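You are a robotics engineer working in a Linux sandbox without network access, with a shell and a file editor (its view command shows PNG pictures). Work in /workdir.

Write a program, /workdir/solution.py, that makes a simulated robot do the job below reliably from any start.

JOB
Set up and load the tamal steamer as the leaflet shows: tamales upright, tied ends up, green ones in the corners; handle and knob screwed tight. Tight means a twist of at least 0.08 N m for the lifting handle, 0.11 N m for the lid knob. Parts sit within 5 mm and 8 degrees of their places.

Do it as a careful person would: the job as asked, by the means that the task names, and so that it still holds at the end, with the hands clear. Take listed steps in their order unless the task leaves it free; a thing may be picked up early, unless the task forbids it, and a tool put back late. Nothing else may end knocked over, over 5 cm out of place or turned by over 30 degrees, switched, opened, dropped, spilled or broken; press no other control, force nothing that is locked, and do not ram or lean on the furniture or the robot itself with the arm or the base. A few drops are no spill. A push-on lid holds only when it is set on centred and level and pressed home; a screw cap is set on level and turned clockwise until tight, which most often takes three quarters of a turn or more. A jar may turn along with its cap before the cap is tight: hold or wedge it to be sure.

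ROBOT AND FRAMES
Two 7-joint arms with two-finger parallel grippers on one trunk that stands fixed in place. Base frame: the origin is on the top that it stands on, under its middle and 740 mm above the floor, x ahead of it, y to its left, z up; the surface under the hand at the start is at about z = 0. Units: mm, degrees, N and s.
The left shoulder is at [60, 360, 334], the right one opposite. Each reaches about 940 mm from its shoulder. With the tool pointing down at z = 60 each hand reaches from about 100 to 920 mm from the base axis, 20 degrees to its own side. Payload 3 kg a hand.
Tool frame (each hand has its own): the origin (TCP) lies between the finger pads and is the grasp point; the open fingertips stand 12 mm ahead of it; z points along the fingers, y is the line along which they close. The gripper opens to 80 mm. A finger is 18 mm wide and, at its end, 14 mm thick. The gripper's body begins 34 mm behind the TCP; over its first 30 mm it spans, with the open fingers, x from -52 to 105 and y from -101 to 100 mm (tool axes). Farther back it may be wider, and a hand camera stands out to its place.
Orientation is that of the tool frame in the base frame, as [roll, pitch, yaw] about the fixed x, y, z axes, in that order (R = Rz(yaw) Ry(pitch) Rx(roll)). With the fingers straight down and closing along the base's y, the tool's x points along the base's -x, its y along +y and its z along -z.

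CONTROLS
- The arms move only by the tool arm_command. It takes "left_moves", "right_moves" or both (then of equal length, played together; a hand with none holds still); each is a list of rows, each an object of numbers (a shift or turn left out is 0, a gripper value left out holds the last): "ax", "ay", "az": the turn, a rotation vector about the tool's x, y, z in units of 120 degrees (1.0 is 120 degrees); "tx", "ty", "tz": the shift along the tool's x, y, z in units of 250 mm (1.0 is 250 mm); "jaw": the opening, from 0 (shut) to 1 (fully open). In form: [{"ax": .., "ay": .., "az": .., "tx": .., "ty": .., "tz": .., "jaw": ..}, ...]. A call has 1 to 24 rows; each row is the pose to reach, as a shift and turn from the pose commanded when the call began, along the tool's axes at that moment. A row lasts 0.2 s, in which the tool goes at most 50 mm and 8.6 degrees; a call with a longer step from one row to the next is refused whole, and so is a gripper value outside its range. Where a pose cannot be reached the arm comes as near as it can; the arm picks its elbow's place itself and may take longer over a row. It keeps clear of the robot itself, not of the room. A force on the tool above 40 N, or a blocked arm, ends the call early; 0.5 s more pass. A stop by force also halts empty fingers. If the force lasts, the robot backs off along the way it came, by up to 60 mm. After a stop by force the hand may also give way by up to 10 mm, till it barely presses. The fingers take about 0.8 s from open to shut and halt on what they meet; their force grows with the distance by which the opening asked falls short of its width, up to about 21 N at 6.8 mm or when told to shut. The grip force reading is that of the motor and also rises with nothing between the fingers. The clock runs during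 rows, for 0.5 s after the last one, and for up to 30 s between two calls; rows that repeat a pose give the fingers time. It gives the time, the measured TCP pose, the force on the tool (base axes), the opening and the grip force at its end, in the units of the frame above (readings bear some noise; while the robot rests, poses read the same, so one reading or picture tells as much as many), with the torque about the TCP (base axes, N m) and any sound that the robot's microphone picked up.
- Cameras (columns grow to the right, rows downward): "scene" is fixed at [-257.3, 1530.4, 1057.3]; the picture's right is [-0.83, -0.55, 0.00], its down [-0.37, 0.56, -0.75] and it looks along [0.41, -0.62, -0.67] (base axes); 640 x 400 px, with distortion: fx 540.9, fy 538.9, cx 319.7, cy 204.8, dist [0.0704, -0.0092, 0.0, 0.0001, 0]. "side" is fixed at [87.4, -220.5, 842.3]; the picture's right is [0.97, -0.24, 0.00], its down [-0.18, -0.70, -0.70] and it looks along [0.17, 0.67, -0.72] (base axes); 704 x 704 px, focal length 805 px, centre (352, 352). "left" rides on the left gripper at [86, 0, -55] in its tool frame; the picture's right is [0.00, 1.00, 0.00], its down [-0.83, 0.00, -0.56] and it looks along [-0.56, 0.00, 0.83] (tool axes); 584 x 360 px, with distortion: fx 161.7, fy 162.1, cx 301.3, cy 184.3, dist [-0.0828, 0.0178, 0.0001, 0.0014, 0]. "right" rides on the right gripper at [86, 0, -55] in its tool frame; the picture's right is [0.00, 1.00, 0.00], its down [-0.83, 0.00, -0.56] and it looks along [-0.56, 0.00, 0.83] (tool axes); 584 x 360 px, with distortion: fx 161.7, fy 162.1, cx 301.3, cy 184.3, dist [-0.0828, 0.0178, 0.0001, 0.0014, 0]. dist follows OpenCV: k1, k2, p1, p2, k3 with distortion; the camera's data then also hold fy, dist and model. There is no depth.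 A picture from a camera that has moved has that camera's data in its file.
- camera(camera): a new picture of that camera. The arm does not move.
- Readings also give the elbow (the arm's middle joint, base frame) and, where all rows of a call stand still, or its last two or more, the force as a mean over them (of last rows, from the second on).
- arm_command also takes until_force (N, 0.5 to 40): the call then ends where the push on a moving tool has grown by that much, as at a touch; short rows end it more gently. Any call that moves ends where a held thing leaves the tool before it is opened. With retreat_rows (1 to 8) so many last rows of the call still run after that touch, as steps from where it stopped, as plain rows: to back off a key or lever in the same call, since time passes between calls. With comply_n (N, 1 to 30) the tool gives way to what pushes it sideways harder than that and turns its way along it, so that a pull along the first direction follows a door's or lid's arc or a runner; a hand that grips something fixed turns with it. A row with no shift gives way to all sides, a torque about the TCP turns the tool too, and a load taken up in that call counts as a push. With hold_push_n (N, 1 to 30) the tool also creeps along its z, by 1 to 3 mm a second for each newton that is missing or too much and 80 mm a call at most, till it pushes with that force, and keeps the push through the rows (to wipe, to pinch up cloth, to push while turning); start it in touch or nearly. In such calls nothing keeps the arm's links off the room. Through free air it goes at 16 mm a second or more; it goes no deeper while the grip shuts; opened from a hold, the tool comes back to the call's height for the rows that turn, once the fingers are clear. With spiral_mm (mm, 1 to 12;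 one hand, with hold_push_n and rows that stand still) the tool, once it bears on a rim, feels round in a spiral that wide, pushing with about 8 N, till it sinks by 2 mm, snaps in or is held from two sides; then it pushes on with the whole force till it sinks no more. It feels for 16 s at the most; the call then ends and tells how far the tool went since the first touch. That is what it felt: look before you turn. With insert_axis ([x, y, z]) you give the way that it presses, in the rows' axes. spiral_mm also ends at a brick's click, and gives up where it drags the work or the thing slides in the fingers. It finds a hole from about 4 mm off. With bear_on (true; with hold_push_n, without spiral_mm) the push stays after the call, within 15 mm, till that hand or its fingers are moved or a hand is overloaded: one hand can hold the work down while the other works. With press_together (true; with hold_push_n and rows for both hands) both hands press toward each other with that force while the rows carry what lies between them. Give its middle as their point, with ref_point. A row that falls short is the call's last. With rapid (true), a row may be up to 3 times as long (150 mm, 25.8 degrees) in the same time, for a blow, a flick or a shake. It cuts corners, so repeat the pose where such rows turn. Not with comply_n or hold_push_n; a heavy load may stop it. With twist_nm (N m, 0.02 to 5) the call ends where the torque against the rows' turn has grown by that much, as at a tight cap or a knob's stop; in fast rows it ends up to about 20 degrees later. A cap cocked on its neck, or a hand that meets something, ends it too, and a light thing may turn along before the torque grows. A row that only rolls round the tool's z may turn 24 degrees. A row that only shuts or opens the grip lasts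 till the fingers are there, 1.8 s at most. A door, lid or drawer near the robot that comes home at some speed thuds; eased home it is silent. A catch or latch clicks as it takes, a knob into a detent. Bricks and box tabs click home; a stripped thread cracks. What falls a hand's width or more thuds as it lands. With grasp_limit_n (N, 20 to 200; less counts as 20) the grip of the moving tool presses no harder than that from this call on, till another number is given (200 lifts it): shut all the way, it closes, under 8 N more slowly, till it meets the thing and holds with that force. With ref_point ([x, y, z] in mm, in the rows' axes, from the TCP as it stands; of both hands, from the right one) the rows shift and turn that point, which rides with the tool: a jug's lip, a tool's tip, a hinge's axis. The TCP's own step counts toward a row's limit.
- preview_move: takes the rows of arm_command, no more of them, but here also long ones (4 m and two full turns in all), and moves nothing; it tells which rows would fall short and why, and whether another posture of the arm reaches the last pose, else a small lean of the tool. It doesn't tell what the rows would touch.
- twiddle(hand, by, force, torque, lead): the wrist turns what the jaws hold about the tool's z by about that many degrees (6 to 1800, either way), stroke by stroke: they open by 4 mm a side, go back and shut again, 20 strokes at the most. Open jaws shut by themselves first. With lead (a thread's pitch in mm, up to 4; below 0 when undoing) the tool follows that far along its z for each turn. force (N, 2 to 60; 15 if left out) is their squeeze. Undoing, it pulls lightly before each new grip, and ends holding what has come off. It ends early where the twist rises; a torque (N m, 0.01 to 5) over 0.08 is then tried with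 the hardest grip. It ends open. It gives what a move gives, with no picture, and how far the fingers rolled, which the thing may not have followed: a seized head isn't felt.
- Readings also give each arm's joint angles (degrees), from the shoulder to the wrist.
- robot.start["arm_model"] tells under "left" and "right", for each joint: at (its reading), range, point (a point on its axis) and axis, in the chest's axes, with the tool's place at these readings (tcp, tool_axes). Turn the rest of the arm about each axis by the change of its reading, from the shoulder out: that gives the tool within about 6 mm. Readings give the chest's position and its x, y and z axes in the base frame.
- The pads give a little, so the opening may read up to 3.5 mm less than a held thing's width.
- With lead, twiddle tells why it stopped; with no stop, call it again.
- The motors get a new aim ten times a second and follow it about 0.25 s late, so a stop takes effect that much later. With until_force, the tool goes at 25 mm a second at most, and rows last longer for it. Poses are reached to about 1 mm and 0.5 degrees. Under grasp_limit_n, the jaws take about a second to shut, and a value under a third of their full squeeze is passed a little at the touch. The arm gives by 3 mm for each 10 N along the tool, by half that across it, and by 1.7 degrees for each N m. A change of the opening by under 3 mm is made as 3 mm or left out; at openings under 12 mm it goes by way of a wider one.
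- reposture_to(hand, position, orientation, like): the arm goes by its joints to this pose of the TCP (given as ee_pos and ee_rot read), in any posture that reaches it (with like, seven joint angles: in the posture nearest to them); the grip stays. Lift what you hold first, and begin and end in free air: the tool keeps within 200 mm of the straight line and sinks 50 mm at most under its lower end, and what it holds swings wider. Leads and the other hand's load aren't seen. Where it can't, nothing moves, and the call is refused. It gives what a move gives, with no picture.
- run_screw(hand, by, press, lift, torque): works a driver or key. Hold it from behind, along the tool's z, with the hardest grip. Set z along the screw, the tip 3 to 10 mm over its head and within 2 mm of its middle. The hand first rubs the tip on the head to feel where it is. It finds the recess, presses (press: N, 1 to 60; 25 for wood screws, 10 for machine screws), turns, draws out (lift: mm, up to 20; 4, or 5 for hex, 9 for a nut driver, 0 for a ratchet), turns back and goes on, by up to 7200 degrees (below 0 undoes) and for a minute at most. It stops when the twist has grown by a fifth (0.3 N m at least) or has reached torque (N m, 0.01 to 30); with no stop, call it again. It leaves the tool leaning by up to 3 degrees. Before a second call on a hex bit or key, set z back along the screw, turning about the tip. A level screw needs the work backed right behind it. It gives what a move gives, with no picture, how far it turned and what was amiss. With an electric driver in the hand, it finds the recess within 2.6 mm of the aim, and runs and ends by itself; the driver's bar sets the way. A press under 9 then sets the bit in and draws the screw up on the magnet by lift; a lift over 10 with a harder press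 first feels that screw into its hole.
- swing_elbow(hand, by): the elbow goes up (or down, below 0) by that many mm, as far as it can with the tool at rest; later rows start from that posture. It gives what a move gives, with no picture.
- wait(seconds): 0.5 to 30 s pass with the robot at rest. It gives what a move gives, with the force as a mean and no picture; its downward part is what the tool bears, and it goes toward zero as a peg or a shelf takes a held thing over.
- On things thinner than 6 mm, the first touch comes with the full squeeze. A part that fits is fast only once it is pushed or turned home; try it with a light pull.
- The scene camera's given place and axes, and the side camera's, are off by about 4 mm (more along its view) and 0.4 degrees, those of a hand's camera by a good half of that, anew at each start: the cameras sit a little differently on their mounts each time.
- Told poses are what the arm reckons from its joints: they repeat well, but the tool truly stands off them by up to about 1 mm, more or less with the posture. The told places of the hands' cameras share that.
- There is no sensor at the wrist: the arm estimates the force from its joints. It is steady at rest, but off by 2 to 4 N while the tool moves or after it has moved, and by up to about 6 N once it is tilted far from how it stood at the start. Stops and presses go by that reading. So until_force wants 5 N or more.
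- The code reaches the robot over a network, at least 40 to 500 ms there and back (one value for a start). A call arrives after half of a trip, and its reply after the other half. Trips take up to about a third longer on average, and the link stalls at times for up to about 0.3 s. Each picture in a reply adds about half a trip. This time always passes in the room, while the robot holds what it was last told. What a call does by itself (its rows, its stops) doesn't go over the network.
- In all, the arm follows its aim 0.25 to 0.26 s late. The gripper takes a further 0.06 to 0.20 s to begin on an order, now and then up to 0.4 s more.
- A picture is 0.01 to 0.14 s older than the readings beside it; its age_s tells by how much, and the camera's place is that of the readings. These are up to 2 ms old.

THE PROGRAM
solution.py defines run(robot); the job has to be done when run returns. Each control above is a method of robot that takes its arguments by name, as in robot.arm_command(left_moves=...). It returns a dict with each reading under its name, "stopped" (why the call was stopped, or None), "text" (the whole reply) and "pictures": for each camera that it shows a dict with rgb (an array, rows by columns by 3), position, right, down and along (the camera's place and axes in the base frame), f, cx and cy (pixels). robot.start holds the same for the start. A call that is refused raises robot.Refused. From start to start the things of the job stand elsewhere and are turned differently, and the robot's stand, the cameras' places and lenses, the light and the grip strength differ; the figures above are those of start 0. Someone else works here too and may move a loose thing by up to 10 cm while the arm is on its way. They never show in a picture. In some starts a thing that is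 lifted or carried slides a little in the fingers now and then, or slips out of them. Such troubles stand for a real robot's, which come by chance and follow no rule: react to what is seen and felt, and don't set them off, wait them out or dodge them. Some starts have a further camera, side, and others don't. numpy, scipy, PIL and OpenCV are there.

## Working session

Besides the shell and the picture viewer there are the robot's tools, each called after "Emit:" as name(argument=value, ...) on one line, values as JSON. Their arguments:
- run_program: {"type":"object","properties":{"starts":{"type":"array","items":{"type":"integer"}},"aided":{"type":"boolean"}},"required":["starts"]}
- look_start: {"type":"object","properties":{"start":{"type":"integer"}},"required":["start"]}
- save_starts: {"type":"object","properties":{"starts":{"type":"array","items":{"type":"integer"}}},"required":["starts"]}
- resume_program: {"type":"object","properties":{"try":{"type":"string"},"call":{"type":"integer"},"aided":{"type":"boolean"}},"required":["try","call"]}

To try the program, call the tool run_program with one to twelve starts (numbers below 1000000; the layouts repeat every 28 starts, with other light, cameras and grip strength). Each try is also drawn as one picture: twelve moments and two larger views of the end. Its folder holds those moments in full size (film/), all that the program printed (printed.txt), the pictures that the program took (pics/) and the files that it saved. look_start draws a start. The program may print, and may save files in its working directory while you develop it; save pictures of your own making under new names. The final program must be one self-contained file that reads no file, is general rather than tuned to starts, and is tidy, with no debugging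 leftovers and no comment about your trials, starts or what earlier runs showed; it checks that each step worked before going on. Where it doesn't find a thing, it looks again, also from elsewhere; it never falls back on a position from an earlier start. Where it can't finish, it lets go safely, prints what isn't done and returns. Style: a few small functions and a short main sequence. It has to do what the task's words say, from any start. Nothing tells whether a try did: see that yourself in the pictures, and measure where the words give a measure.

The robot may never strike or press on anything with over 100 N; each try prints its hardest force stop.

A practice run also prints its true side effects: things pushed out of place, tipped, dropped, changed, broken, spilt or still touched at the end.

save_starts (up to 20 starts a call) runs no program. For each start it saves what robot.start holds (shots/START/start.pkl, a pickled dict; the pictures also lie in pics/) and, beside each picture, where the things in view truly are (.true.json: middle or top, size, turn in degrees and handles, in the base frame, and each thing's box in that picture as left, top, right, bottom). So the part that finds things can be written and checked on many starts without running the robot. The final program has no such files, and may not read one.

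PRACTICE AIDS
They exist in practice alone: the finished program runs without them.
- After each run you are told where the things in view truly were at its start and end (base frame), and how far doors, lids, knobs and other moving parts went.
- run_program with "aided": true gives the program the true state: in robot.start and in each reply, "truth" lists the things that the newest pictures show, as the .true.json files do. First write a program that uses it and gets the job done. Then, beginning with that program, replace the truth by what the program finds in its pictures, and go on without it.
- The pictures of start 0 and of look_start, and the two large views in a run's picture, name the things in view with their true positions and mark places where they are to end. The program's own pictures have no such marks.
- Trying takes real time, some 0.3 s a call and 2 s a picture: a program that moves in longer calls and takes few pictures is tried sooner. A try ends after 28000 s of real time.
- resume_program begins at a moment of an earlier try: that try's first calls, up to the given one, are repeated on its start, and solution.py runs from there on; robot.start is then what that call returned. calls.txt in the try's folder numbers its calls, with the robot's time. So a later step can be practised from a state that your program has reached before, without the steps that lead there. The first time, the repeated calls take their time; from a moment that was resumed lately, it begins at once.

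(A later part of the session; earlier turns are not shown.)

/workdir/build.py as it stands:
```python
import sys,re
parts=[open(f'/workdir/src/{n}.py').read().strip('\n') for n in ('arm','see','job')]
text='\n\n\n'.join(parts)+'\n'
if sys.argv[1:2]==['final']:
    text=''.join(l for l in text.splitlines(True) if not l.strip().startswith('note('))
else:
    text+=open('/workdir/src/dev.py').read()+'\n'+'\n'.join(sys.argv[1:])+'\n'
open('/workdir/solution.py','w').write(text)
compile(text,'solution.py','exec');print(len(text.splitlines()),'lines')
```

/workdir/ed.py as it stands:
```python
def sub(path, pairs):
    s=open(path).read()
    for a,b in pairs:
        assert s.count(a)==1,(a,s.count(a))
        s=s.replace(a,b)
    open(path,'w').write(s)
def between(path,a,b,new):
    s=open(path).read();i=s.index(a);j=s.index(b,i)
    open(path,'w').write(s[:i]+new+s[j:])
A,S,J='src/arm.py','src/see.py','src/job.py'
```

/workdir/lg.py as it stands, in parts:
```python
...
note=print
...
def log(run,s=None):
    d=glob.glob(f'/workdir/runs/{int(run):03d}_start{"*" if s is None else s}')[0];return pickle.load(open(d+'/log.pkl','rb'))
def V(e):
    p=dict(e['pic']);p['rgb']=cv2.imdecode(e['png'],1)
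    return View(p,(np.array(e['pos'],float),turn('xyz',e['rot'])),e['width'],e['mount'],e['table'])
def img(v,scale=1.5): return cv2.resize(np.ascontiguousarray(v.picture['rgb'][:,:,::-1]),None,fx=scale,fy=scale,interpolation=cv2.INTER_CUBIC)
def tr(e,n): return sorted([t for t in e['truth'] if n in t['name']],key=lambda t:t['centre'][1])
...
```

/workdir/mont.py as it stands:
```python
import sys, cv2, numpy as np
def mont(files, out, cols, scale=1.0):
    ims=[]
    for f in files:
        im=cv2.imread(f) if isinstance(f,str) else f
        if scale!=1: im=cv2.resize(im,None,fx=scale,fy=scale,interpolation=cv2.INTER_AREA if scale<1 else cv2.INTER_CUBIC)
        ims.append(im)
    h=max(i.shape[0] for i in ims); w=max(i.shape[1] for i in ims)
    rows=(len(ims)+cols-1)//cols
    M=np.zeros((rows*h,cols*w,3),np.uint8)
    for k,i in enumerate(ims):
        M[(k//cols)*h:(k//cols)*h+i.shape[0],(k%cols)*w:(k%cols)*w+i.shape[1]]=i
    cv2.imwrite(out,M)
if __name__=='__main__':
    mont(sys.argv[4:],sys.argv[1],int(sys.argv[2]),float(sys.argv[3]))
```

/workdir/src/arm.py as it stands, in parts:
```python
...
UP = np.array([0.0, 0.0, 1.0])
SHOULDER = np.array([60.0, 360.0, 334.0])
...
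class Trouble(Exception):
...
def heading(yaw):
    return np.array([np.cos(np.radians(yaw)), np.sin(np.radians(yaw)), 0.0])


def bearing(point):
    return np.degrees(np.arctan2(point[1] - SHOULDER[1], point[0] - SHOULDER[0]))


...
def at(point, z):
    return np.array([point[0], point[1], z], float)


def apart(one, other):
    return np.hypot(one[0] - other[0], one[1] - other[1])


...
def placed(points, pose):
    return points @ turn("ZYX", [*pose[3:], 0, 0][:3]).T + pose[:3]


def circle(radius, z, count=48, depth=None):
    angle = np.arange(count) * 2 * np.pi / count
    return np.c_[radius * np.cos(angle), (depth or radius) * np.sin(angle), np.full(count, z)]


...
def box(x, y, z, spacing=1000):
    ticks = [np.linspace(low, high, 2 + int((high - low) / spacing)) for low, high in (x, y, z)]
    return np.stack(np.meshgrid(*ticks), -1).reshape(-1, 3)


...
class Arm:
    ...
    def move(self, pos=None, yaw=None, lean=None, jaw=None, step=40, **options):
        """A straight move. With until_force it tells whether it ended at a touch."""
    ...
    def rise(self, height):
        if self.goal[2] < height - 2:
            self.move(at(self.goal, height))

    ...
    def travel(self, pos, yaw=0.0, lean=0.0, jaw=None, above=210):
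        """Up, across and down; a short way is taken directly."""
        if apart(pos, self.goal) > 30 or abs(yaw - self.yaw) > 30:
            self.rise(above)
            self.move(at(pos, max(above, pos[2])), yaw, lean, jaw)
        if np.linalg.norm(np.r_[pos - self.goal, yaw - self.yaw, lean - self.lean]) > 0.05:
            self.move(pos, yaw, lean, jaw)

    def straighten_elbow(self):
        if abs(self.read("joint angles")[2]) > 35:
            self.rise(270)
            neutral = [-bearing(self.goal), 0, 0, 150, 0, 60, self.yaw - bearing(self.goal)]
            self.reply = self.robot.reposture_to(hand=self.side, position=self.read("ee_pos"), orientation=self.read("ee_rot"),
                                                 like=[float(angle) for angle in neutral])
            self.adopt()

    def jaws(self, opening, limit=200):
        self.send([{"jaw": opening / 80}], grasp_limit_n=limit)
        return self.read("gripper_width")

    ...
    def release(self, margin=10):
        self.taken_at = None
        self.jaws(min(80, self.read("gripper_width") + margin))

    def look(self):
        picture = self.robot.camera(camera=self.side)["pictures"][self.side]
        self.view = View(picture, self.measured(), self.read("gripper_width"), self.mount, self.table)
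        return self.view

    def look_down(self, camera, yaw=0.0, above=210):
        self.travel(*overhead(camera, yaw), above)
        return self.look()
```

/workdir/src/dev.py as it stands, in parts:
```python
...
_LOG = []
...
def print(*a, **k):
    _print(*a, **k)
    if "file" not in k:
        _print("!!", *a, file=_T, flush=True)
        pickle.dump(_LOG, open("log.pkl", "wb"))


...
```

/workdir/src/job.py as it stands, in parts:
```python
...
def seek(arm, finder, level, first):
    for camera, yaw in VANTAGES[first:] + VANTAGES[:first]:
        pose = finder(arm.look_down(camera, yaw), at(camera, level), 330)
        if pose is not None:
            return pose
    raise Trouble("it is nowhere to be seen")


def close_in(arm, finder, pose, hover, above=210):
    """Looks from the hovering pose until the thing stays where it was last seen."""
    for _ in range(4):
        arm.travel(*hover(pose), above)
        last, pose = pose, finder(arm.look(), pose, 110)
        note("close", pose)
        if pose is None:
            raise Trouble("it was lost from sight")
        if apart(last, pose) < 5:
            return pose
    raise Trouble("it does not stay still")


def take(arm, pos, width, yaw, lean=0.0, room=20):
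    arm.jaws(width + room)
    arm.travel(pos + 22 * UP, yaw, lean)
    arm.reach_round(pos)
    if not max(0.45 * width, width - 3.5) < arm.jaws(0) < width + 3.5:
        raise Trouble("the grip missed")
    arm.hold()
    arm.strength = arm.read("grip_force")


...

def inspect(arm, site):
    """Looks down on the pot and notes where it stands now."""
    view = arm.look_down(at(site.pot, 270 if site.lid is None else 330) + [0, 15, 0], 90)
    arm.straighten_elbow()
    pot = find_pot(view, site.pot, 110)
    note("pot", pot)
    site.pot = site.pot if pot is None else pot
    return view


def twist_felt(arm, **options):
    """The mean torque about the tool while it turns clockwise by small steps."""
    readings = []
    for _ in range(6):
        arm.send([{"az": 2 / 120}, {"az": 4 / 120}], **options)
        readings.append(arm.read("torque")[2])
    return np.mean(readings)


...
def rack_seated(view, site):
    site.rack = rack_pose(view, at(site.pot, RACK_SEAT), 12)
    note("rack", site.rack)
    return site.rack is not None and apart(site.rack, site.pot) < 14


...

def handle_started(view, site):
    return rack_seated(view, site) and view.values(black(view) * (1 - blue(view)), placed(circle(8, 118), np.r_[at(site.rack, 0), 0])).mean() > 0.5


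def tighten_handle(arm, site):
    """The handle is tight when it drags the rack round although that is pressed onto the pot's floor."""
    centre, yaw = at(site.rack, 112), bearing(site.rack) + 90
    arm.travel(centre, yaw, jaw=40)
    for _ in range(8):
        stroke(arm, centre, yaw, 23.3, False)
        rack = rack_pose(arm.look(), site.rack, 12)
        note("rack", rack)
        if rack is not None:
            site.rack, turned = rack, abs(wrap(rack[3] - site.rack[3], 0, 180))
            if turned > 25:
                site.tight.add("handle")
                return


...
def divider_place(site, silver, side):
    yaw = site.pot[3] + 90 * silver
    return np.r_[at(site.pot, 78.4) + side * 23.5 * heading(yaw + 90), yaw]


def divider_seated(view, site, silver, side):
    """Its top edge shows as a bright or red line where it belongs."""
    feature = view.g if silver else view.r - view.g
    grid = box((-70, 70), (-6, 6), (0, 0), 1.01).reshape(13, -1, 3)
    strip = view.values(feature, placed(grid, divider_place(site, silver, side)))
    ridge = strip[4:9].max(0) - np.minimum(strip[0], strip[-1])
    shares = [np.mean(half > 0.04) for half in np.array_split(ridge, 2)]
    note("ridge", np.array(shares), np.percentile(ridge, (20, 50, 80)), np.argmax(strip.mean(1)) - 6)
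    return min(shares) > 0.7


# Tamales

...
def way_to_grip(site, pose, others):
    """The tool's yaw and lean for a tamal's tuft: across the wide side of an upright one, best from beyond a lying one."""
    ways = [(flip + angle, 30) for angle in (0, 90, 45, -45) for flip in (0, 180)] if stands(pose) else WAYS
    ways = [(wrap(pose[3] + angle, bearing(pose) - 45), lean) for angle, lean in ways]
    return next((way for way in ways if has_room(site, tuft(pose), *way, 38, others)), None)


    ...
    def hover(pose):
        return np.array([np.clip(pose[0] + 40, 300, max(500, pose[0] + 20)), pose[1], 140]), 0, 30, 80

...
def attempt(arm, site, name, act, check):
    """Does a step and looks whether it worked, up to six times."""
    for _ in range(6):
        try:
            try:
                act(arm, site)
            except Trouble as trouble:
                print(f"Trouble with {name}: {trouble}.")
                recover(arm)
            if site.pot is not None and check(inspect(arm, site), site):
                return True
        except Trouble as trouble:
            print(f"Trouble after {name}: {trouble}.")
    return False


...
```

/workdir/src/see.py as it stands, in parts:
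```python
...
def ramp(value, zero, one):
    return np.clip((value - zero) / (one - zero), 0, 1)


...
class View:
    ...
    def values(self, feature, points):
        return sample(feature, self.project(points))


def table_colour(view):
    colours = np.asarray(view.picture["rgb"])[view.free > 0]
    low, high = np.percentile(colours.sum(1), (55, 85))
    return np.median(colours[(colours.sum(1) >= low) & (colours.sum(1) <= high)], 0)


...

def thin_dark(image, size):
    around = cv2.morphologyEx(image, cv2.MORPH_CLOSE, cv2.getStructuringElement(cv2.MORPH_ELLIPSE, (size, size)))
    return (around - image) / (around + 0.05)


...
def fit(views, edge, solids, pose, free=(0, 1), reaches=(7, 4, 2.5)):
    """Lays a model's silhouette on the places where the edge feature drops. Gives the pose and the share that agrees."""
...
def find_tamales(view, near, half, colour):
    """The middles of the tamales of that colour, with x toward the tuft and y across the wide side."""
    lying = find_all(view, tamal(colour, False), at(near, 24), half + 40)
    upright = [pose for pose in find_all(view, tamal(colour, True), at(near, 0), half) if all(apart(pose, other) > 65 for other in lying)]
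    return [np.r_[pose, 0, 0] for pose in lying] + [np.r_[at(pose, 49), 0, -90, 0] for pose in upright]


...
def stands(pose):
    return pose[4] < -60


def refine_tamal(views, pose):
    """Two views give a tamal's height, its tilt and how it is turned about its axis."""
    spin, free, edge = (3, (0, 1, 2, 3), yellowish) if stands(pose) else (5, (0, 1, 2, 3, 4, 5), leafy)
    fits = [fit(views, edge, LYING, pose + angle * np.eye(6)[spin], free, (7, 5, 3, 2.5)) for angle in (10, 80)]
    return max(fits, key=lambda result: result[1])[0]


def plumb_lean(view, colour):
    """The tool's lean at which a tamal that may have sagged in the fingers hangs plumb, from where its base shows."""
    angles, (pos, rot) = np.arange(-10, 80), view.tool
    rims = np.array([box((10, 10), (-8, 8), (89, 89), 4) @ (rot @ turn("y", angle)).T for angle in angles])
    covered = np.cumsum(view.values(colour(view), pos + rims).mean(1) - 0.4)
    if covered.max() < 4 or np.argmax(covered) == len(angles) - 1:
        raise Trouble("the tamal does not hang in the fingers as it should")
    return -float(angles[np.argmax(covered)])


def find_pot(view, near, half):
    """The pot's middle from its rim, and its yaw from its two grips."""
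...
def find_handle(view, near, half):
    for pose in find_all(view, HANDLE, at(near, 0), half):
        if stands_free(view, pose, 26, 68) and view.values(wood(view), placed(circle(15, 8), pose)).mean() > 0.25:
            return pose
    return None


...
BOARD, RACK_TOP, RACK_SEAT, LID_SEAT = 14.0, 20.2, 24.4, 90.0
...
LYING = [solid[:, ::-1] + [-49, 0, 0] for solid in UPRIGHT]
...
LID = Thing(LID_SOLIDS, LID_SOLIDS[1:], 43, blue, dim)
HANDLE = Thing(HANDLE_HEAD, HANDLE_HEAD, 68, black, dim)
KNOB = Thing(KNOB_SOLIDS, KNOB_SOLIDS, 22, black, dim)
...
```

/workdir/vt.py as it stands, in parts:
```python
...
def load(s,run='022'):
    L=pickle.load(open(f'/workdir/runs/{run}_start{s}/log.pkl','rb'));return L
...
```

View /workdir/v/a.png

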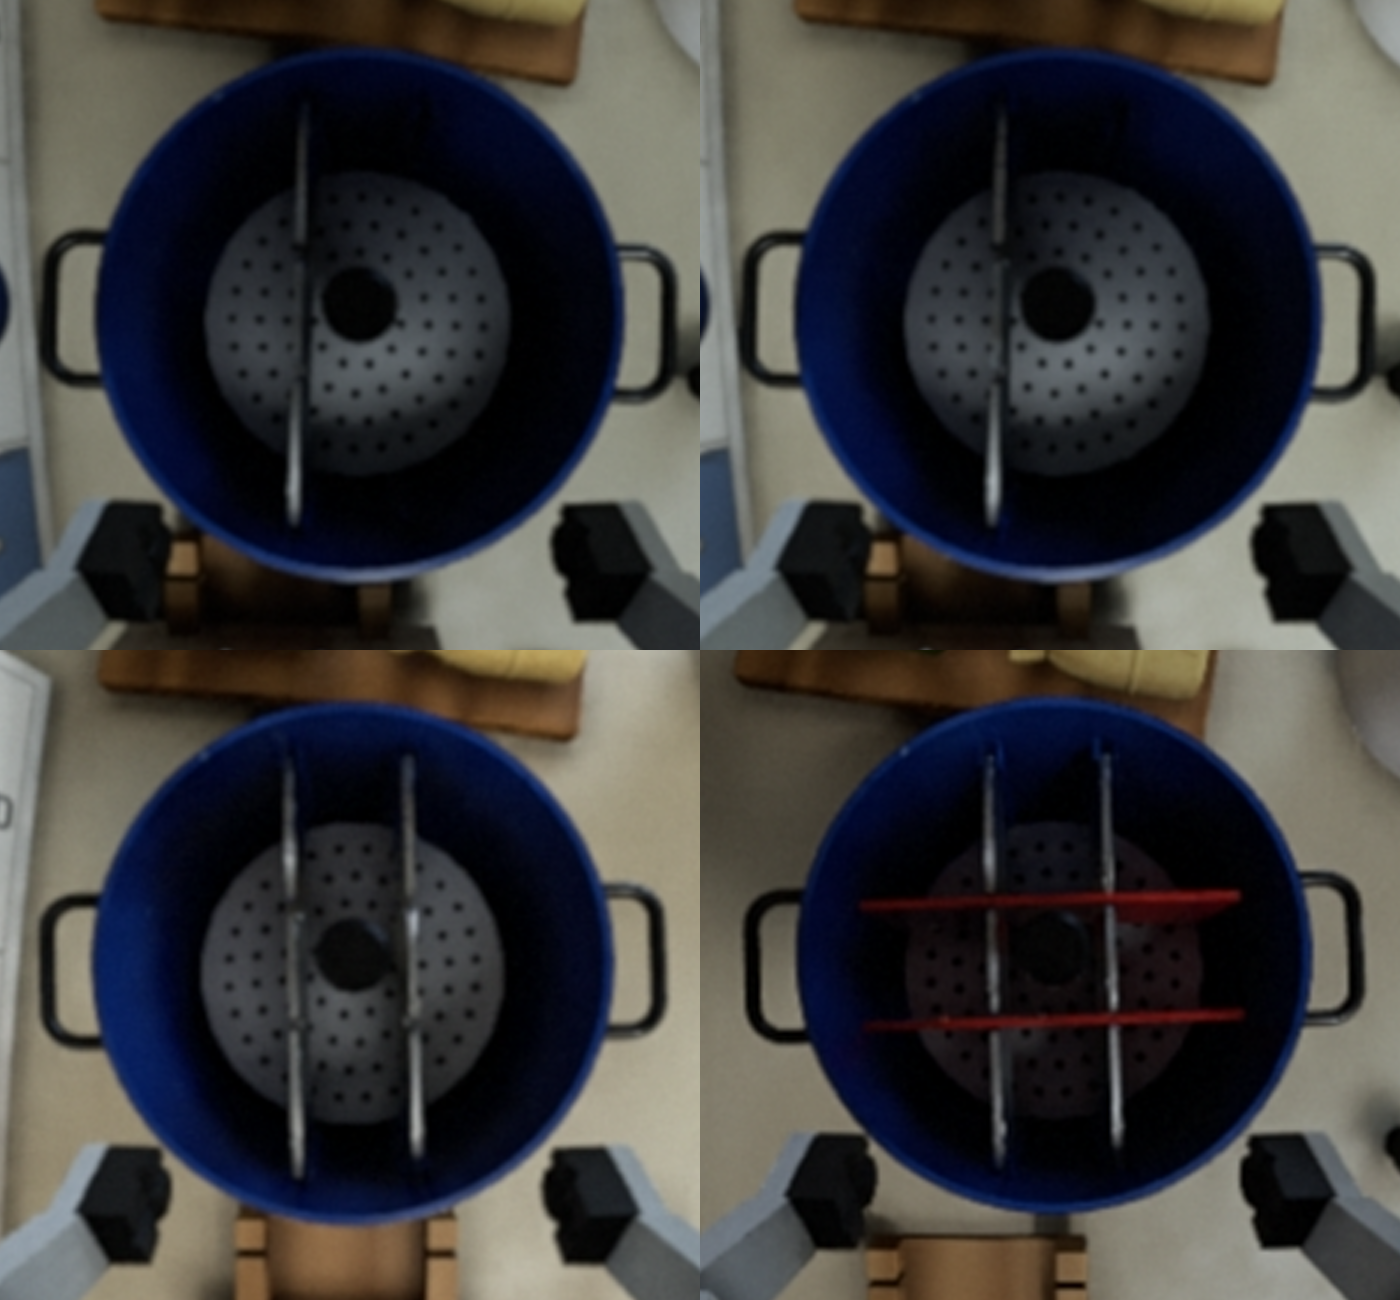

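```bash
cd /workdir && python3 - <<'E'
from ed import *
between(J,'def divider_seated(','# Tamales','''def divider_seated(view, site, silver, side):
    """Both ends of its top edge show as a bright or red line against the pot's wall, where they belong."""
    feature, shares = view.g if silver else view.r - view.g, []
    for end in [(-70, -50), (50, 70)]:
        strip = view.values(feature, placed(box(end, (-6, 6), (0, 0), 1.01).reshape(13, -1, 3), divider_place(site, silver, side)))
        shares.append(np.mean(strip[4:9].max(0) - np.maximum(strip[0], strip[-1]) > 0.04))
    note("ridge", np.array(shares))
    return min(shares) > 0.6


''')
between(J,'def handle_started(','def tighten_handle','''def handle_started(view, site):
    """The handle's head hides the rack's hub and is much darker than the rack round it."""
    if not rack_seated(view, site):
        return False
    head, rack = (np.median(view.values(view.g, at(site.rack, z) + circle(radius, 0))) for radius, z in [(7, 118), (35, RACK_SEAT)])
    note("head", head / rack)
    return head < 0.65 * rack


''')
between(J,'def close_in(','def take(','''def close_in(arm, finder, pose, hover, above=210):
    """Looks from the hovering pose, or from beside it, until the thing stays where it was last seen."""
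    asides = [(0, 0, 0), (0, -25, 15), (-20, 20, 35)]
    for _ in range(6):
        pos, *attitude = hover(pose)
        arm.travel(pos + asides[0], *attitude, above)
        found = finder(arm.look(), pose, 110)
        note("close", found)
        if found is None:
            asides.pop(0)
        elif apart(found, pose) < 5:
            return found
        else:
            pose = found
        if not asides:
            break
    raise Trouble("it was lost from sight")


''')
between(J,'def inspect(','def twist_felt','''def inspect(arm, site, tries):
    """Looks down on the pot, each try from another side, and notes where it stands now."""
    view = arm.look_down(at(site.pot, 270 if site.lid is None else 330) + 15 * heading(90 + 100 * tries), 90)
    arm.straighten_elbow()
    pot = find_pot(view, site.pot, 110) if site.lid is None else None
    note("pot", pot)
    site.pot = site.pot if pot is None else pot
    return view


''')
sub(J,[('    for _ in range(6):\n        try:\n            try:','    for tries in range(6):\n        try:\n            try:'),('inspect(arm, site), site)','inspect(arm, site, tries), site)')])
between(S,'def refine_tamal(','def plumb_lean','''def refine_tamal(views, pose):
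    """Two views give a tamal's height and the tilt of a lying one."""
    edge, free = (yellowish, (0, 1, 2)) if stands(pose) else (leafy, (0, 1, 2, 3, 4))
    return fit(views, edge, LYING, pose, free, (7, 5, 3, 2.5))[0]


''')
sub(S,[('np.r_[at(pose, 49), 0, -90, 0]','np.r_[at(pose, 49), -90, -90, 0]'),
('with x toward the tuft and y across the wide side','with x toward the tuft'),
('def thin_dark(','''def dark(view):
    return ramp(np.maximum(view.r, view.b) / np.percentile(view.g[view.free > 0], 75), 0.8, 0.65)


def thin_dark('''),
('HANDLE_HEAD, 68, black, dim)','HANDLE_HEAD, 68, dark, dim)')])
sub(J,[('across the wide side of an upright one, best from beyond a lying one','an upright one as it was put down, a lying one best from beyond')])
E
cat > c9.py <<'E'
from lg import *
import glob,re
import lg
lg.note=lambda *a: OUT.append(a[1]) if a[0] in('ridge','head') else None
pos,neg,hp,hn,hf=[],[],[],[],[]
for d in sorted(glob.glob('runs/04[356]_start*')):
    L=pickle.load(open(d+'/log.pkl','rb'))
    for i,e in enumerate(L):
        if 'handle' in e['step'] and abs(e['pos'][1]-790)<70 and 'lifting' in e['step']:
            t=tr(e,'handle')[0];p=find_handle(V(e),np.r_[t['centre'][:2],0]+[20,20,0],110 if e['pos'][2]<200 else 330)
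            hf.append(99 if p is None else apart(p,t['centre']))
        P=tr(e,'steamer pot')
        if not P or apart(np.array(e['pos'])-[0,56,0],P[0]['centre'])>8 or abs(e['pos'][2]-176)>3: continue
        if not any(k in e['step'] for k in('rack','handle','divider')): continue
        v=V(e);site=SimpleNamespace(pot=find_pot(v,np.r_[P[0]['centre'][:2],0,P[0]['yaw']+90],110))
        if 'divider' not in e['step']:
            OUT=[];handle_started(v,site);h=[t for t in tr(e,'handle') if apart(t['centre'],site.pot)<20]
            (hp if h else hn).extend(OUT)
        for silver in(True,False):
            for side in(-1,1):
                OUT=[];divider_seated(v,site,silver,side);pl=divider_place(site,silver,side)
                there=any(apart(t['centre'],pl)<6 for t in tr(e,'divider'))
                (pos if there else neg).append(OUT[0].min())
print('div',len(pos),np.sort(pos)[:6],len(neg),np.sort(neg)[-6:]);print('head',np.sort(hp)[-6:],np.sort(hn)[:6]);print('handle',len(hf),np.sort(hf)[-8:])
E
python3 c9.py
```

```text
div 193 [0.81 0.9  0.95 1.   1.   1.  ] 451 [0.   0.   0.   0.   0.05 0.05]
head [0.18 0.19 0.19 0.19 0.22 0.23] [0.61 0.78 0.81 0.84 0.87 0.95]
handle 38 [2.25 2.27 2.33 2.51 2.76 2.93 3.11 3.21]
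```

```bash
cd /workdir && sed -i 's/return head < 0.65 \* rack/return head < 0.45 * rack/' src/job.py && cat > exp/e14.py <<'E'
def _run(robot):
    arm = Arm(robot, "left"); Arm(robot, "right").travel(np.array([420.0, -360.0, 380.0]), above=380)
    rng = np.random.default_rng(int(abs(robot.start["pictures"]["scene"]["position"][0]) * 100))
    arm.table = table_colour(arm.look_down((330, 800, 400), -90))
    knob = seek(arm, find_knob, 0, 2)
    for k in range(6):
        lean = 25 * (apart(knob, SHOULDER) < 300)
        hover = (lambda pose: (at(pose, 85), bearing(pose) + 20, 25, 70)) if lean else (lambda pose: (at(pose, 75), 90, 0, 70))
        try:
            knob = close_in(arm, find_knob, knob, hover)
            take(arm, at(knob, 24), 32.5, arm.yaw, lean)
            h = rng.uniform(45, 100)
            arm.move(arm.goal + h * UP)
        except Trouble as t:
            print(k, t); arm.release(); arm.rise(150); h = 0
        arm.jaws(40); robot.wait(seconds=1)
        arm.look_down(at(knob, 230) + [0, 60, 0], 90, above=150); _LOG[-1]["tag"] = f"drop {h:.0f}"
        if h == 0: break
E
python3 build.py "$(cat exp/e14.py)"
```

```text
1148 lines
```

Emit:
run_program(starts=[3,7,10,60], aided=true)

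```text
start 3: the program ran to its end; ended at 106 s after 86 calls; force stops 0; side effects: none; picture: runs/047_start3/film.png
truly, at the start (base frame, mm): tamal steamer pot middle [356.0, 555.0, 49.0], turned -88.0 degrees; steaming rack middle [220.0, 939.0, 25.0], turned -105.0 degrees; silver divider middle [340.0, 734.0, 33.0], turned 0.0 degrees; red divider middle [340.0, 802.0, 33.0], turned 0.0 degrees; silver divider middle [340.0, 700.0, 33.0], turned 0.0 degrees; red divider middle [340.0, 768.0, 33.0], turned 0.0 degrees; banana-leaf tamal middle [409.0, 369.0, 28.0], turned -95.0 degrees; banana-leaf tamal middle [407.0, 304.0, 28.0], turned -90.0 degrees; banana-leaf tamal middle [405.0, 231.0, 28.0], turned -93.0 degrees; banana-leaf tamal middle [403.0, 165.0, 28.0], turned -88.0 degrees; corn-husk tamal middle [274.0, 378.0, 28.0], turned -89.0 degrees; corn-husk tamal middle [272.0, 304.0, 28.0], turned -94.0 degrees; corn-husk tamal middle [270.0, 237.0, 28.0], turned -91.0 degrees; corn-husk tamal middle [268.0, 163.0, 28.0], turned -96.0 degrees; domed steamer lid middle [449.0, 933.0, 34.0], turned -95.0 degrees; lifting handle middle [195.0, 780.0, 39.0], turned -90.0 degrees
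truly, at the end (base frame, mm): tamal steamer pot middle [356.0, 555.0, 49.0], turned -88.0 degrees; steaming rack middle [220.0, 939.0, 25.0], turned -105.0 degrees; silver divider middle [340.0, 734.0, 33.0], turned 0.0 degrees; red divider middle [340.0, 802.0, 33.0], turned 0.0 degrees; silver divider middle [340.0, 700.0, 33.0], turned 0.0 degrees; red divider middle [340.0, 768.0, 33.0], turned 0.0 degrees; banana-leaf tamal middle [409.0, 369.0, 28.0], turned -95.0 degrees; banana-leaf tamal middle [407.0, 304.0, 28.0], turned -90.0 degrees; banana-leaf tamal middle [405.0, 231.0, 28.0], turned -93.0 degrees; banana-leaf tamal middle [403.0, 165.0, 28.0], turned -88.0 degrees; corn-husk tamal middle [274.0, 378.0, 28.0], turned -89.0 degrees; corn-husk tamal middle [272.0, 304.0, 28.0], turned -94.0 degrees; corn-husk tamal middle [270.0, 237.0, 28.0], turned -91.0 degrees; corn-husk tamal middle [268.0, 163.0, 28.0], turned -96.0 degrees; domed steamer lid middle [449.0, 933.0, 34.0], turned -95.0 degrees; lifting handle middle [195.0, 780.0, 39.0], turned -90.0 degrees
4 the grip missed

start 7: the program ran to its end; ended at 68 s after 50 calls; force stops 0; side effects: none; picture: runs/047_start7/film.png
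truly, at the start (base frame, mm): tamal steamer pot middle [299.0, 551.0, 49.0], turned -89.0 degrees; steaming rack middle [199.0, 957.0, 25.0], turned -116.0 degrees; silver divider middle [340.0, 734.0, 33.0], turned 0.0 degrees; red divider middle [340.0, 802.0, 33.0], turned 0.0 degrees; silver divider middle [340.0, 700.0, 33.0], turned 0.0 degrees; red divider middle [340.0, 768.0, 33.0], turned 0.0 degrees; banana-leaf tamal middle [353.0, 377.0, 28.0], turned -91.0 degrees; banana-leaf tamal middle [356.0, 312.0, 28.0], turned -86.0 degrees; banana-leaf tamal middle [358.0, 239.0, 28.0], turned -89.0 degrees; banana-leaf tamal middle [361.0, 174.0, 28.0], turned -84.0 degrees; corn-husk tamal middle [218.0, 377.0, 28.0], turned -85.0 degrees; corn-husk tamal middle [221.0, 303.0, 28.0], turned -90.0 degrees; corn-husk tamal middle [223.0, 236.0, 28.0], turned -87.0 degrees; corn-husk tamal middle [226.0, 162.0, 28.0], turned -92.0 degrees; domed steamer lid middle [523.0, 943.0, 34.0], turned -71.0 degrees; lifting handle middle [195.0, 780.0, 39.0], turned -90.0 degrees
truly, at the end (base frame, mm): tamal steamer pot middle [299.0, 551.0, 49.0], turned -89.0 degrees; steaming rack middle [199.0, 957.0, 25.0], turned -116.0 degrees; silver divider middle [340.0, 734.0, 33.0], turned 0.0 degrees; red divider middle [340.0, 802.0, 33.0], turned 0.0 degrees; silver divider middle [340.0, 700.0, 33.0], turned 0.0 degrees; red divider middle [340.0, 768.0, 33.0], turned 0.0 degrees; banana-leaf tamal middle [353.0, 377.0, 28.0], turned -91.0 degrees; banana-leaf tamal middle [356.0, 312.0, 28.0], turned -86.0 degrees; banana-leaf tamal middle [358.0, 239.0, 28.0], turned -89.0 degrees; banana-leaf tamal middle [361.0, 174.0, 28.0], turned -84.0 degrees; corn-husk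 tamal middle [218.0, 377.0, 28.0], turned -85.0 degrees; corn-husk tamal middle [221.0, 303.0, 28.0], turned -90.0 degrees; corn-husk tamal middle [223.0, 236.0, 28.0], turned -87.0 degrees; corn-husk tamal middle [226.0, 162.0, 28.0], turned -92.0 degrees; domed steamer lid middle [523.0, 943.0, 34.0], turned -71.0 degrees; lifting handle middle [195.0, 780.0, 39.0], turned -90.0 degrees
2 the grip missed

start 10: the program ran to its end; ended at 89 s after 77 calls; force stops 0; side effects: none; picture: runs/047_start10/film.png
truly, at the start (base frame, mm): tamal steamer pot middle [310.0, 559.0, 49.0], turned -92.0 degrees; steaming rack middle [218.0, 961.0, 25.0], turned -59.0 degrees; silver divider middle [340.0, 734.0, 33.0], turned 0.0 degrees; red divider middle [340.0, 802.0, 33.0], turned 0.0 degrees; silver divider middle [340.0, 700.0, 33.0], turned 0.0 degrees; red divider middle [340.0, 768.0, 33.0], turned 0.0 degrees; banana-leaf tamal middle [347.0, 375.0, 28.0], turned -76.0 degrees; banana-leaf tamal middle [366.0, 312.0, 28.0], turned -71.0 degrees; banana-leaf tamal middle [387.0, 243.0, 28.0], turned -74.0 degrees; banana-leaf tamal middle [405.0, 180.0, 28.0], turned -69.0 degrees; corn-husk tamal middle [216.0, 341.0, 28.0], turned -70.0 degrees; corn-husk tamal middle [237.0, 270.0, 28.0], turned -75.0 degrees; corn-husk tamal middle [257.0, 206.0, 28.0], turned -72.0 degrees; corn-husk tamal middle [278.0, 134.0, 28.0], turned -77.0 degrees; domed steamer lid middle [553.0, 850.0, 34.0], turned -99.0 degrees; lifting handle middle [195.0, 780.0, 39.0], turned -90.0 degrees
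truly, at the end (base frame, mm): tamal steamer pot middle [310.0, 559.0, 49.0], turned -92.0 degrees; steaming rack middle [218.0, 961.0, 25.0], turned -59.0 degrees; silver divider middle [340.0, 734.0, 33.0], turned 0.0 degrees; red divider middle [340.0, 802.0, 33.0], turned 0.0 degrees; silver divider middle [340.0, 700.0, 33.0], turned 0.0 degrees; red divider middle [340.0, 768.0, 33.0], turned 0.0 degrees; banana-leaf tamal middle [347.0, 375.0, 28.0], turned -76.0 degrees; banana-leaf tamal middle [366.0, 312.0, 28.0], turned -71.0 degrees; banana-leaf tamal middle [387.0, 243.0, 28.0], turned -74.0 degrees; banana-leaf tamal middle [405.0, 180.0, 28.0], turned -69.0 degrees; corn-husk tamal middle [216.0, 341.0, 28.0], turned -70.0 degrees; corn-husk tamal middle [237.0, 270.0, 28.0], turned -75.0 degrees; corn-husk tamal middle [257.0, 206.0, 28.0], turned -72.0 degrees; corn-husk tamal middle [278.0, 134.0, 28.0], turned -77.0 degrees; domed steamer lid middle [553.0, 850.0, 34.0], turned -99.0 degrees; lifting handle middle [195.0, 780.0, 39.0], turned -90.0 degrees
3 the grip missed

start 60: the program ran to its end; ended at 115 s after 105 calls; force stops 0; side effects: none; picture: runs/047_start60/film.png
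truly, at the start (base frame, mm): tamal steamer pot middle [298.0, 534.0, 49.0], turned -88.0 degrees; steaming rack middle [258.0, 927.0, 25.0], turned -94.0 degrees; silver divider middle [340.0, 734.0, 33.0], turned 0.0 degrees; red divider middle [340.0, 802.0, 33.0], turned 0.0 degrees; silver divider middle [340.0, 700.0, 33.0], turned 0.0 degrees; red divider middle [340.0, 768.0, 33.0], turned 0.0 degrees; banana-leaf tamal middle [401.0, 339.0, 28.0], turned -104.0 degrees; banana-leaf tamal middle [388.0, 274.0, 28.0], turned -99.0 degrees; banana-leaf tamal middle [375.0, 203.0, 28.0], turned -102.0 degrees; banana-leaf tamal middle [362.0, 139.0, 28.0], turned -97.0 degrees; corn-husk tamal middle [269.0, 370.0, 28.0], turned -98.0 degrees; corn-husk tamal middle [255.0, 297.0, 28.0], turned -103.0 degrees; corn-husk tamal middle [242.0, 231.0, 28.0], turned -100.0 degrees; corn-husk tamal middle [228.0, 158.0, 28.0], turned -105.0 degrees; domed steamer lid middle [490.0, 932.0, 34.0], turned -100.0 degrees; lifting handle middle [195.0, 780.0, 39.0], turned -90.0 degrees
truly, at the end (base frame, mm): tamal steamer pot middle [298.0, 534.0, 49.0], turned -88.0 degrees; steaming rack middle [258.0, 927.0, 25.0], turned -94.0 degrees; silver divider middle [340.0, 734.0, 33.0], turned 0.0 degrees; red divider middle [340.0, 802.0, 33.0], turned 0.0 degrees; silver divider middle [340.0, 700.0, 33.0], turned 0.0 degrees; red divider middle [340.0, 768.0, 33.0], turned 0.0 degrees; banana-leaf tamal middle [401.0, 339.0, 28.0], turned -104.0 degrees; banana-leaf tamal middle [388.0, 274.0, 28.0], turned -99.0 degrees; banana-leaf tamal middle [375.0, 203.0, 28.0], turned -102.0 degrees; banana-leaf tamal middle [362.0, 139.0, 28.0], turned -97.0 degrees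; corn-husk tamal middle [269.0, 370.0, 28.0], turned -98.0 degrees; corn-husk tamal middle [255.0, 297.0, 28.0], turned -103.0 degrees; corn-husk tamal middle [242.0, 231.0, 28.0], turned -100.0 degrees; corn-husk tamal middle [228.0, 158.0, 28.0], turned -105.0 degrees; domed steamer lid middle [490.0, 932.0, 34.0], turned -100.0 degrees; lifting handle middle [195.0, 780.0, 39.0], turned -90.0 degrees
```

```bash
cd /workdir && python3 - <<'E'
from lg import *
ims=[]
for s in (3,7,10,60):
    for i,e in enumerate(log(47,s)):
        if e['tag'].startswith('drop'):
            a=img(V(e),1.6)[90:370,340:620].copy();cv2.putText(a,f"{s} {i} {e['tag']}",(5,15),0,.5,(0,0,255));ims.append(a)
mont(ims,'v/a.png',6)
E
```

```text
(no output)
```

View /workdir/v/a.png

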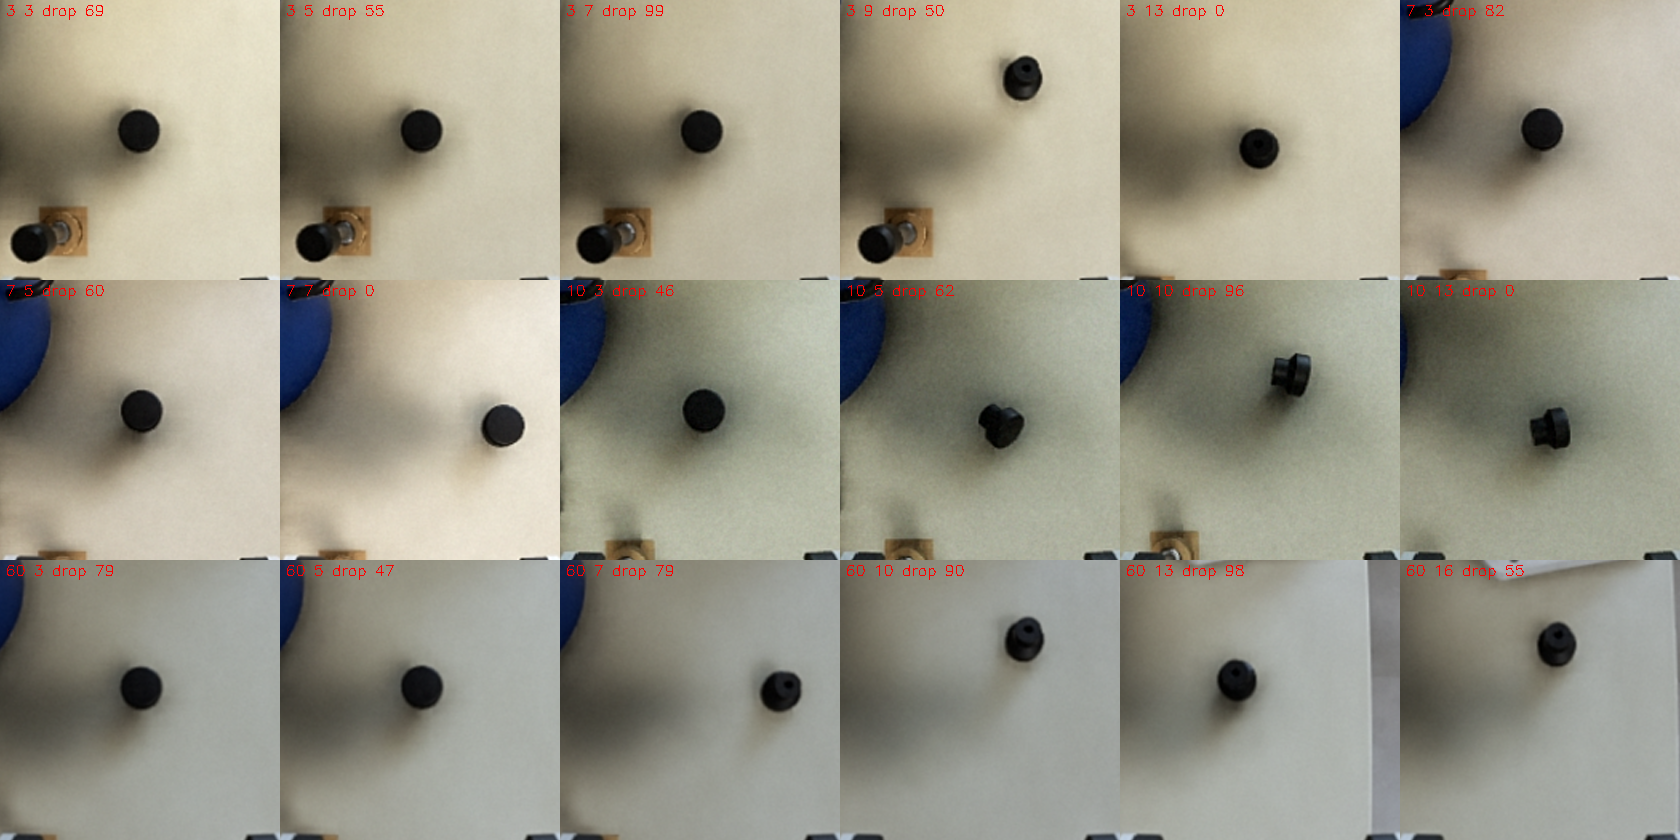

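```bash
cd /workdir && wc -l src/*.py && cat src/arm.py
```

```text
  200 src/arm.py
   67 src/dev.py
  456 src/job.py
  406 src/see.py
 1129 total
"""Sets up and loads the tamal steamer with the left arm and the camera on its hand."""
from collections import namedtuple
from functools import partial
from itertools import product
from types import SimpleNamespace

import cv2
import numpy as np
from scipy.optimize import least_squares
from scipy.spatial.transform import Rotation

UP = np.array([0.0, 0.0, 1.0])
SHOULDER = np.array([60.0, 360.0, 334.0])
CAMERA = np.array([86.0, 0.0, -55.0])
OVERHEAD = 34.0


class Trouble(Exception):
    pass


# Geometry. A pose is (x, y, z, yaw), with pitch and roll if need be; models are lists of convex solids, given by their corners.

def turn(axis, degrees):
    return Rotation.from_euler(axis, degrees, degrees=True).as_matrix()


def heading(yaw):
    return np.array([np.cos(np.radians(yaw)), np.sin(np.radians(yaw)), 0.0])


def bearing(point):
    return np.degrees(np.arctan2(point[1] - SHOULDER[1], point[0] - SHOULDER[0]))


def wrap(angle, middle=0.0, period=360):
    return (angle - middle + period / 2) % period - period / 2 + middle


def at(point, z):
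    return np.array([point[0], point[1], z], float)


def apart(one, other):
    return np.hypot(one[0] - other[0], one[1] - other[1])


def tool_axes(yaw, lean):
    """Fingers down and closing across yaw; lean tips the wrist toward yaw, away from the camera's side."""
    return turn("z", yaw) @ turn("y", lean) @ np.diag([-1.0, 1.0, -1.0])


def overhead(camera, yaw):
    """The tool's pose and opening with which the hand camera looks straight down from that point."""
    return np.asarray(camera, float) - tool_axes(yaw, OVERHEAD) @ CAMERA, yaw, OVERHEAD, 80


def placed(points, pose):
    return points @ turn("ZYX", [*pose[3:], 0, 0][:3]).T + pose[:3]


def circle(radius, z, count=48, depth=None):
    angle = np.arange(count) * 2 * np.pi / count
    return np.c_[radius * np.cos(angle), (depth or radius) * np.sin(angle), np.full(count, z)]


def lathe(*sections, count=48, flatten=1.0):
    return np.vstack([circle(flatten * radius, z, count, radius) for radius, z in sections])


def tube(one, other, radius):
    ball = lathe(*[(radius * np.cos(a), radius * np.sin(a)) for a in (-1.2, -0.6, 0, 0.6, 1.2)], count=12)
    return np.vstack([ball + one, ball + other])


def box(x, y, z, spacing=1000):
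    ticks = [np.linspace(low, high, 2 + int((high - low) / spacing)) for low, high in (x, y, z)]
    return np.stack(np.meshgrid(*ticks), -1).reshape(-1, 3)


# Motion

class Arm:
    def __init__(self, robot, side):
        self.robot, self.side, self.reply = robot, side, robot.start
        self.yaw, self.mount, self.table = 0.0, np.zeros(6), np.full(3, 180.0)
        self.strength, self.taken_at, self.view = None, None, None
        self.adopt()

    def read(self, name):
        return self.reply[f"{self.side}_{name}"]

    def measured(self):
        return np.array(self.read("ee_pos"), float), turn("xyz", self.read("ee_rot"))

    def adopt(self, yaw_near=None):
        """Takes the measured pose as the commanded one."""
        self.pos, self.rot = self.measured()
        self.goal = self.pos
        self.yaw = wrap(np.degrees(np.arctan2(-self.rot[0, 1], self.rot[1, 1])), self.yaw if yaw_near is None else yaw_near)
        self.lean = np.degrees(np.arctan2(self.rot[2, 0], -self.rot[2, 2]))

    def row(self, pos, rot):
        shift = self.rot.T @ (pos - self.pos) / 250
        twist = Rotation.from_matrix(self.rot.T @ rot).as_rotvec(degrees=True) / 120
        return dict(zip(("tx", "ty", "tz", "ax", "ay", "az"), map(float, [*shift, *twist])))

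    def send(self, rows, **options):
        self.reply = self.robot.arm_command(**{f"{self.side}_moves": rows}, **options)
        stopped = self.reply["stopped"]
        if stopped:
            self.adopt()
            if "left the tool" in stopped:
                self.taken_at = None
                raise Trouble("it slipped out of the fingers")
        return stopped

    def arrive(self, waypoint):
        """Checks that the waypoint was reached and corrects a share of the error with the next move."""
        self.goal, (self.yaw, self.lean) = waypoint[:3], waypoint[3:]
        pos, rot = self.measured()
        aimed = tool_axes(self.yaw, self.lean)
        gap = Rotation.from_matrix(aimed.T @ rot).as_rotvec(degrees=True)
        if np.linalg.norm(pos - self.goal) > 6 or np.linalg.norm(gap) > 3:
            self.adopt()
            raise Trouble("the arm fell short of a pose")
        self.pos = self.goal + 0.3 * (pos - self.goal)
        self.rot = aimed @ Rotation.from_rotvec(0.3 * gap, degrees=True).as_matrix()

    def move(self, pos=None, yaw=None, lean=None, jaw=None, step=40, **options):
        """A straight move. With until_force it tells whether it ended at a touch."""
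        here = np.r_[self.goal, self.yaw, self.lean]
        way = np.r_[self.goal if pos is None else pos, self.yaw if yaw is None else yaw, self.lean if lean is None else lean] - here
        count = max(1, int(np.ceil(max(np.linalg.norm(way[:3]) / step, np.hypot(*way[3:]) / 7.5))))
        path = [here + way * (k + 1) / count for k in range(count)]
        for first in range(0, count, 24):
            part = path[first:first + 24]
            rows = [self.row(p[:3], tool_axes(*p[3:])) for p in part]
            if jaw is not None:
                rows[0]["jaw"] = jaw / 80
            if self.send(rows, **options):
                if "until_force" in options:
                    return True
                raise Trouble("the hand met something on its way")
            self.arrive(part[-1])
        return False

    def rise(self, height):
        if self.goal[2] < height - 2:
            self.move(at(self.goal, height))

    def lower(self, pos, step=5, force=10):
        """A move that ends at a touch; a touch counts when it is felt twice."""
        for _ in range(2):
            if not self.move(pos, step=step, until_force=force):
                return

    def travel(self, pos, yaw=0.0, lean=0.0, jaw=None, above=210):
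        """Up, across and down; a short way is taken directly."""
        if apart(pos, self.goal) > 30 or abs(yaw - self.yaw) > 30:
            self.rise(above)
            self.move(at(pos, max(above, pos[2])), yaw, lean, jaw)
        if np.linalg.norm(np.r_[pos - self.goal, yaw - self.yaw, lean - self.lean]) > 0.05:
            self.move(pos, yaw, lean, jaw)

    def straighten_elbow(self):
        if abs(self.read("joint angles")[2]) > 35:
            self.rise(270)
            neutral = [-bearing(self.goal), 0, 0, 150, 0, 60, self.yaw - bearing(self.goal)]
            self.reply = self.robot.reposture_to(hand=self.side, position=self.read("ee_pos"), orientation=self.read("ee_rot"),
                                                 like=[float(angle) for angle in neutral])
            self.adopt()

    def jaws(self, opening, limit=200):
        self.send([{"jaw": opening / 80}], grasp_limit_n=limit)
        return self.read("gripper_width")

    def reach_round(self, pos, slack=2.5):
        """Goes down with the open fingers on either side of a thing."""
        self.lower(pos)
        if np.linalg.norm(self.goal - pos) > slack:
            raise Trouble("the fingers met something")

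    def hold(self):
        self.taken_at = (self.goal, self.yaw, self.lean)

    def release(self, margin=10):
        self.taken_at = None
        self.jaws(min(80, self.read("gripper_width") + margin))

    def look(self):
        picture = self.robot.camera(camera=self.side)["pictures"][self.side]
        self.view = View(picture, self.measured(), self.read("gripper_width"), self.mount, self.table)
        return self.view

    def look_down(self, camera, yaw=0.0, above=210):
        self.travel(*overhead(camera, yaw), above)
        return self.look()
```

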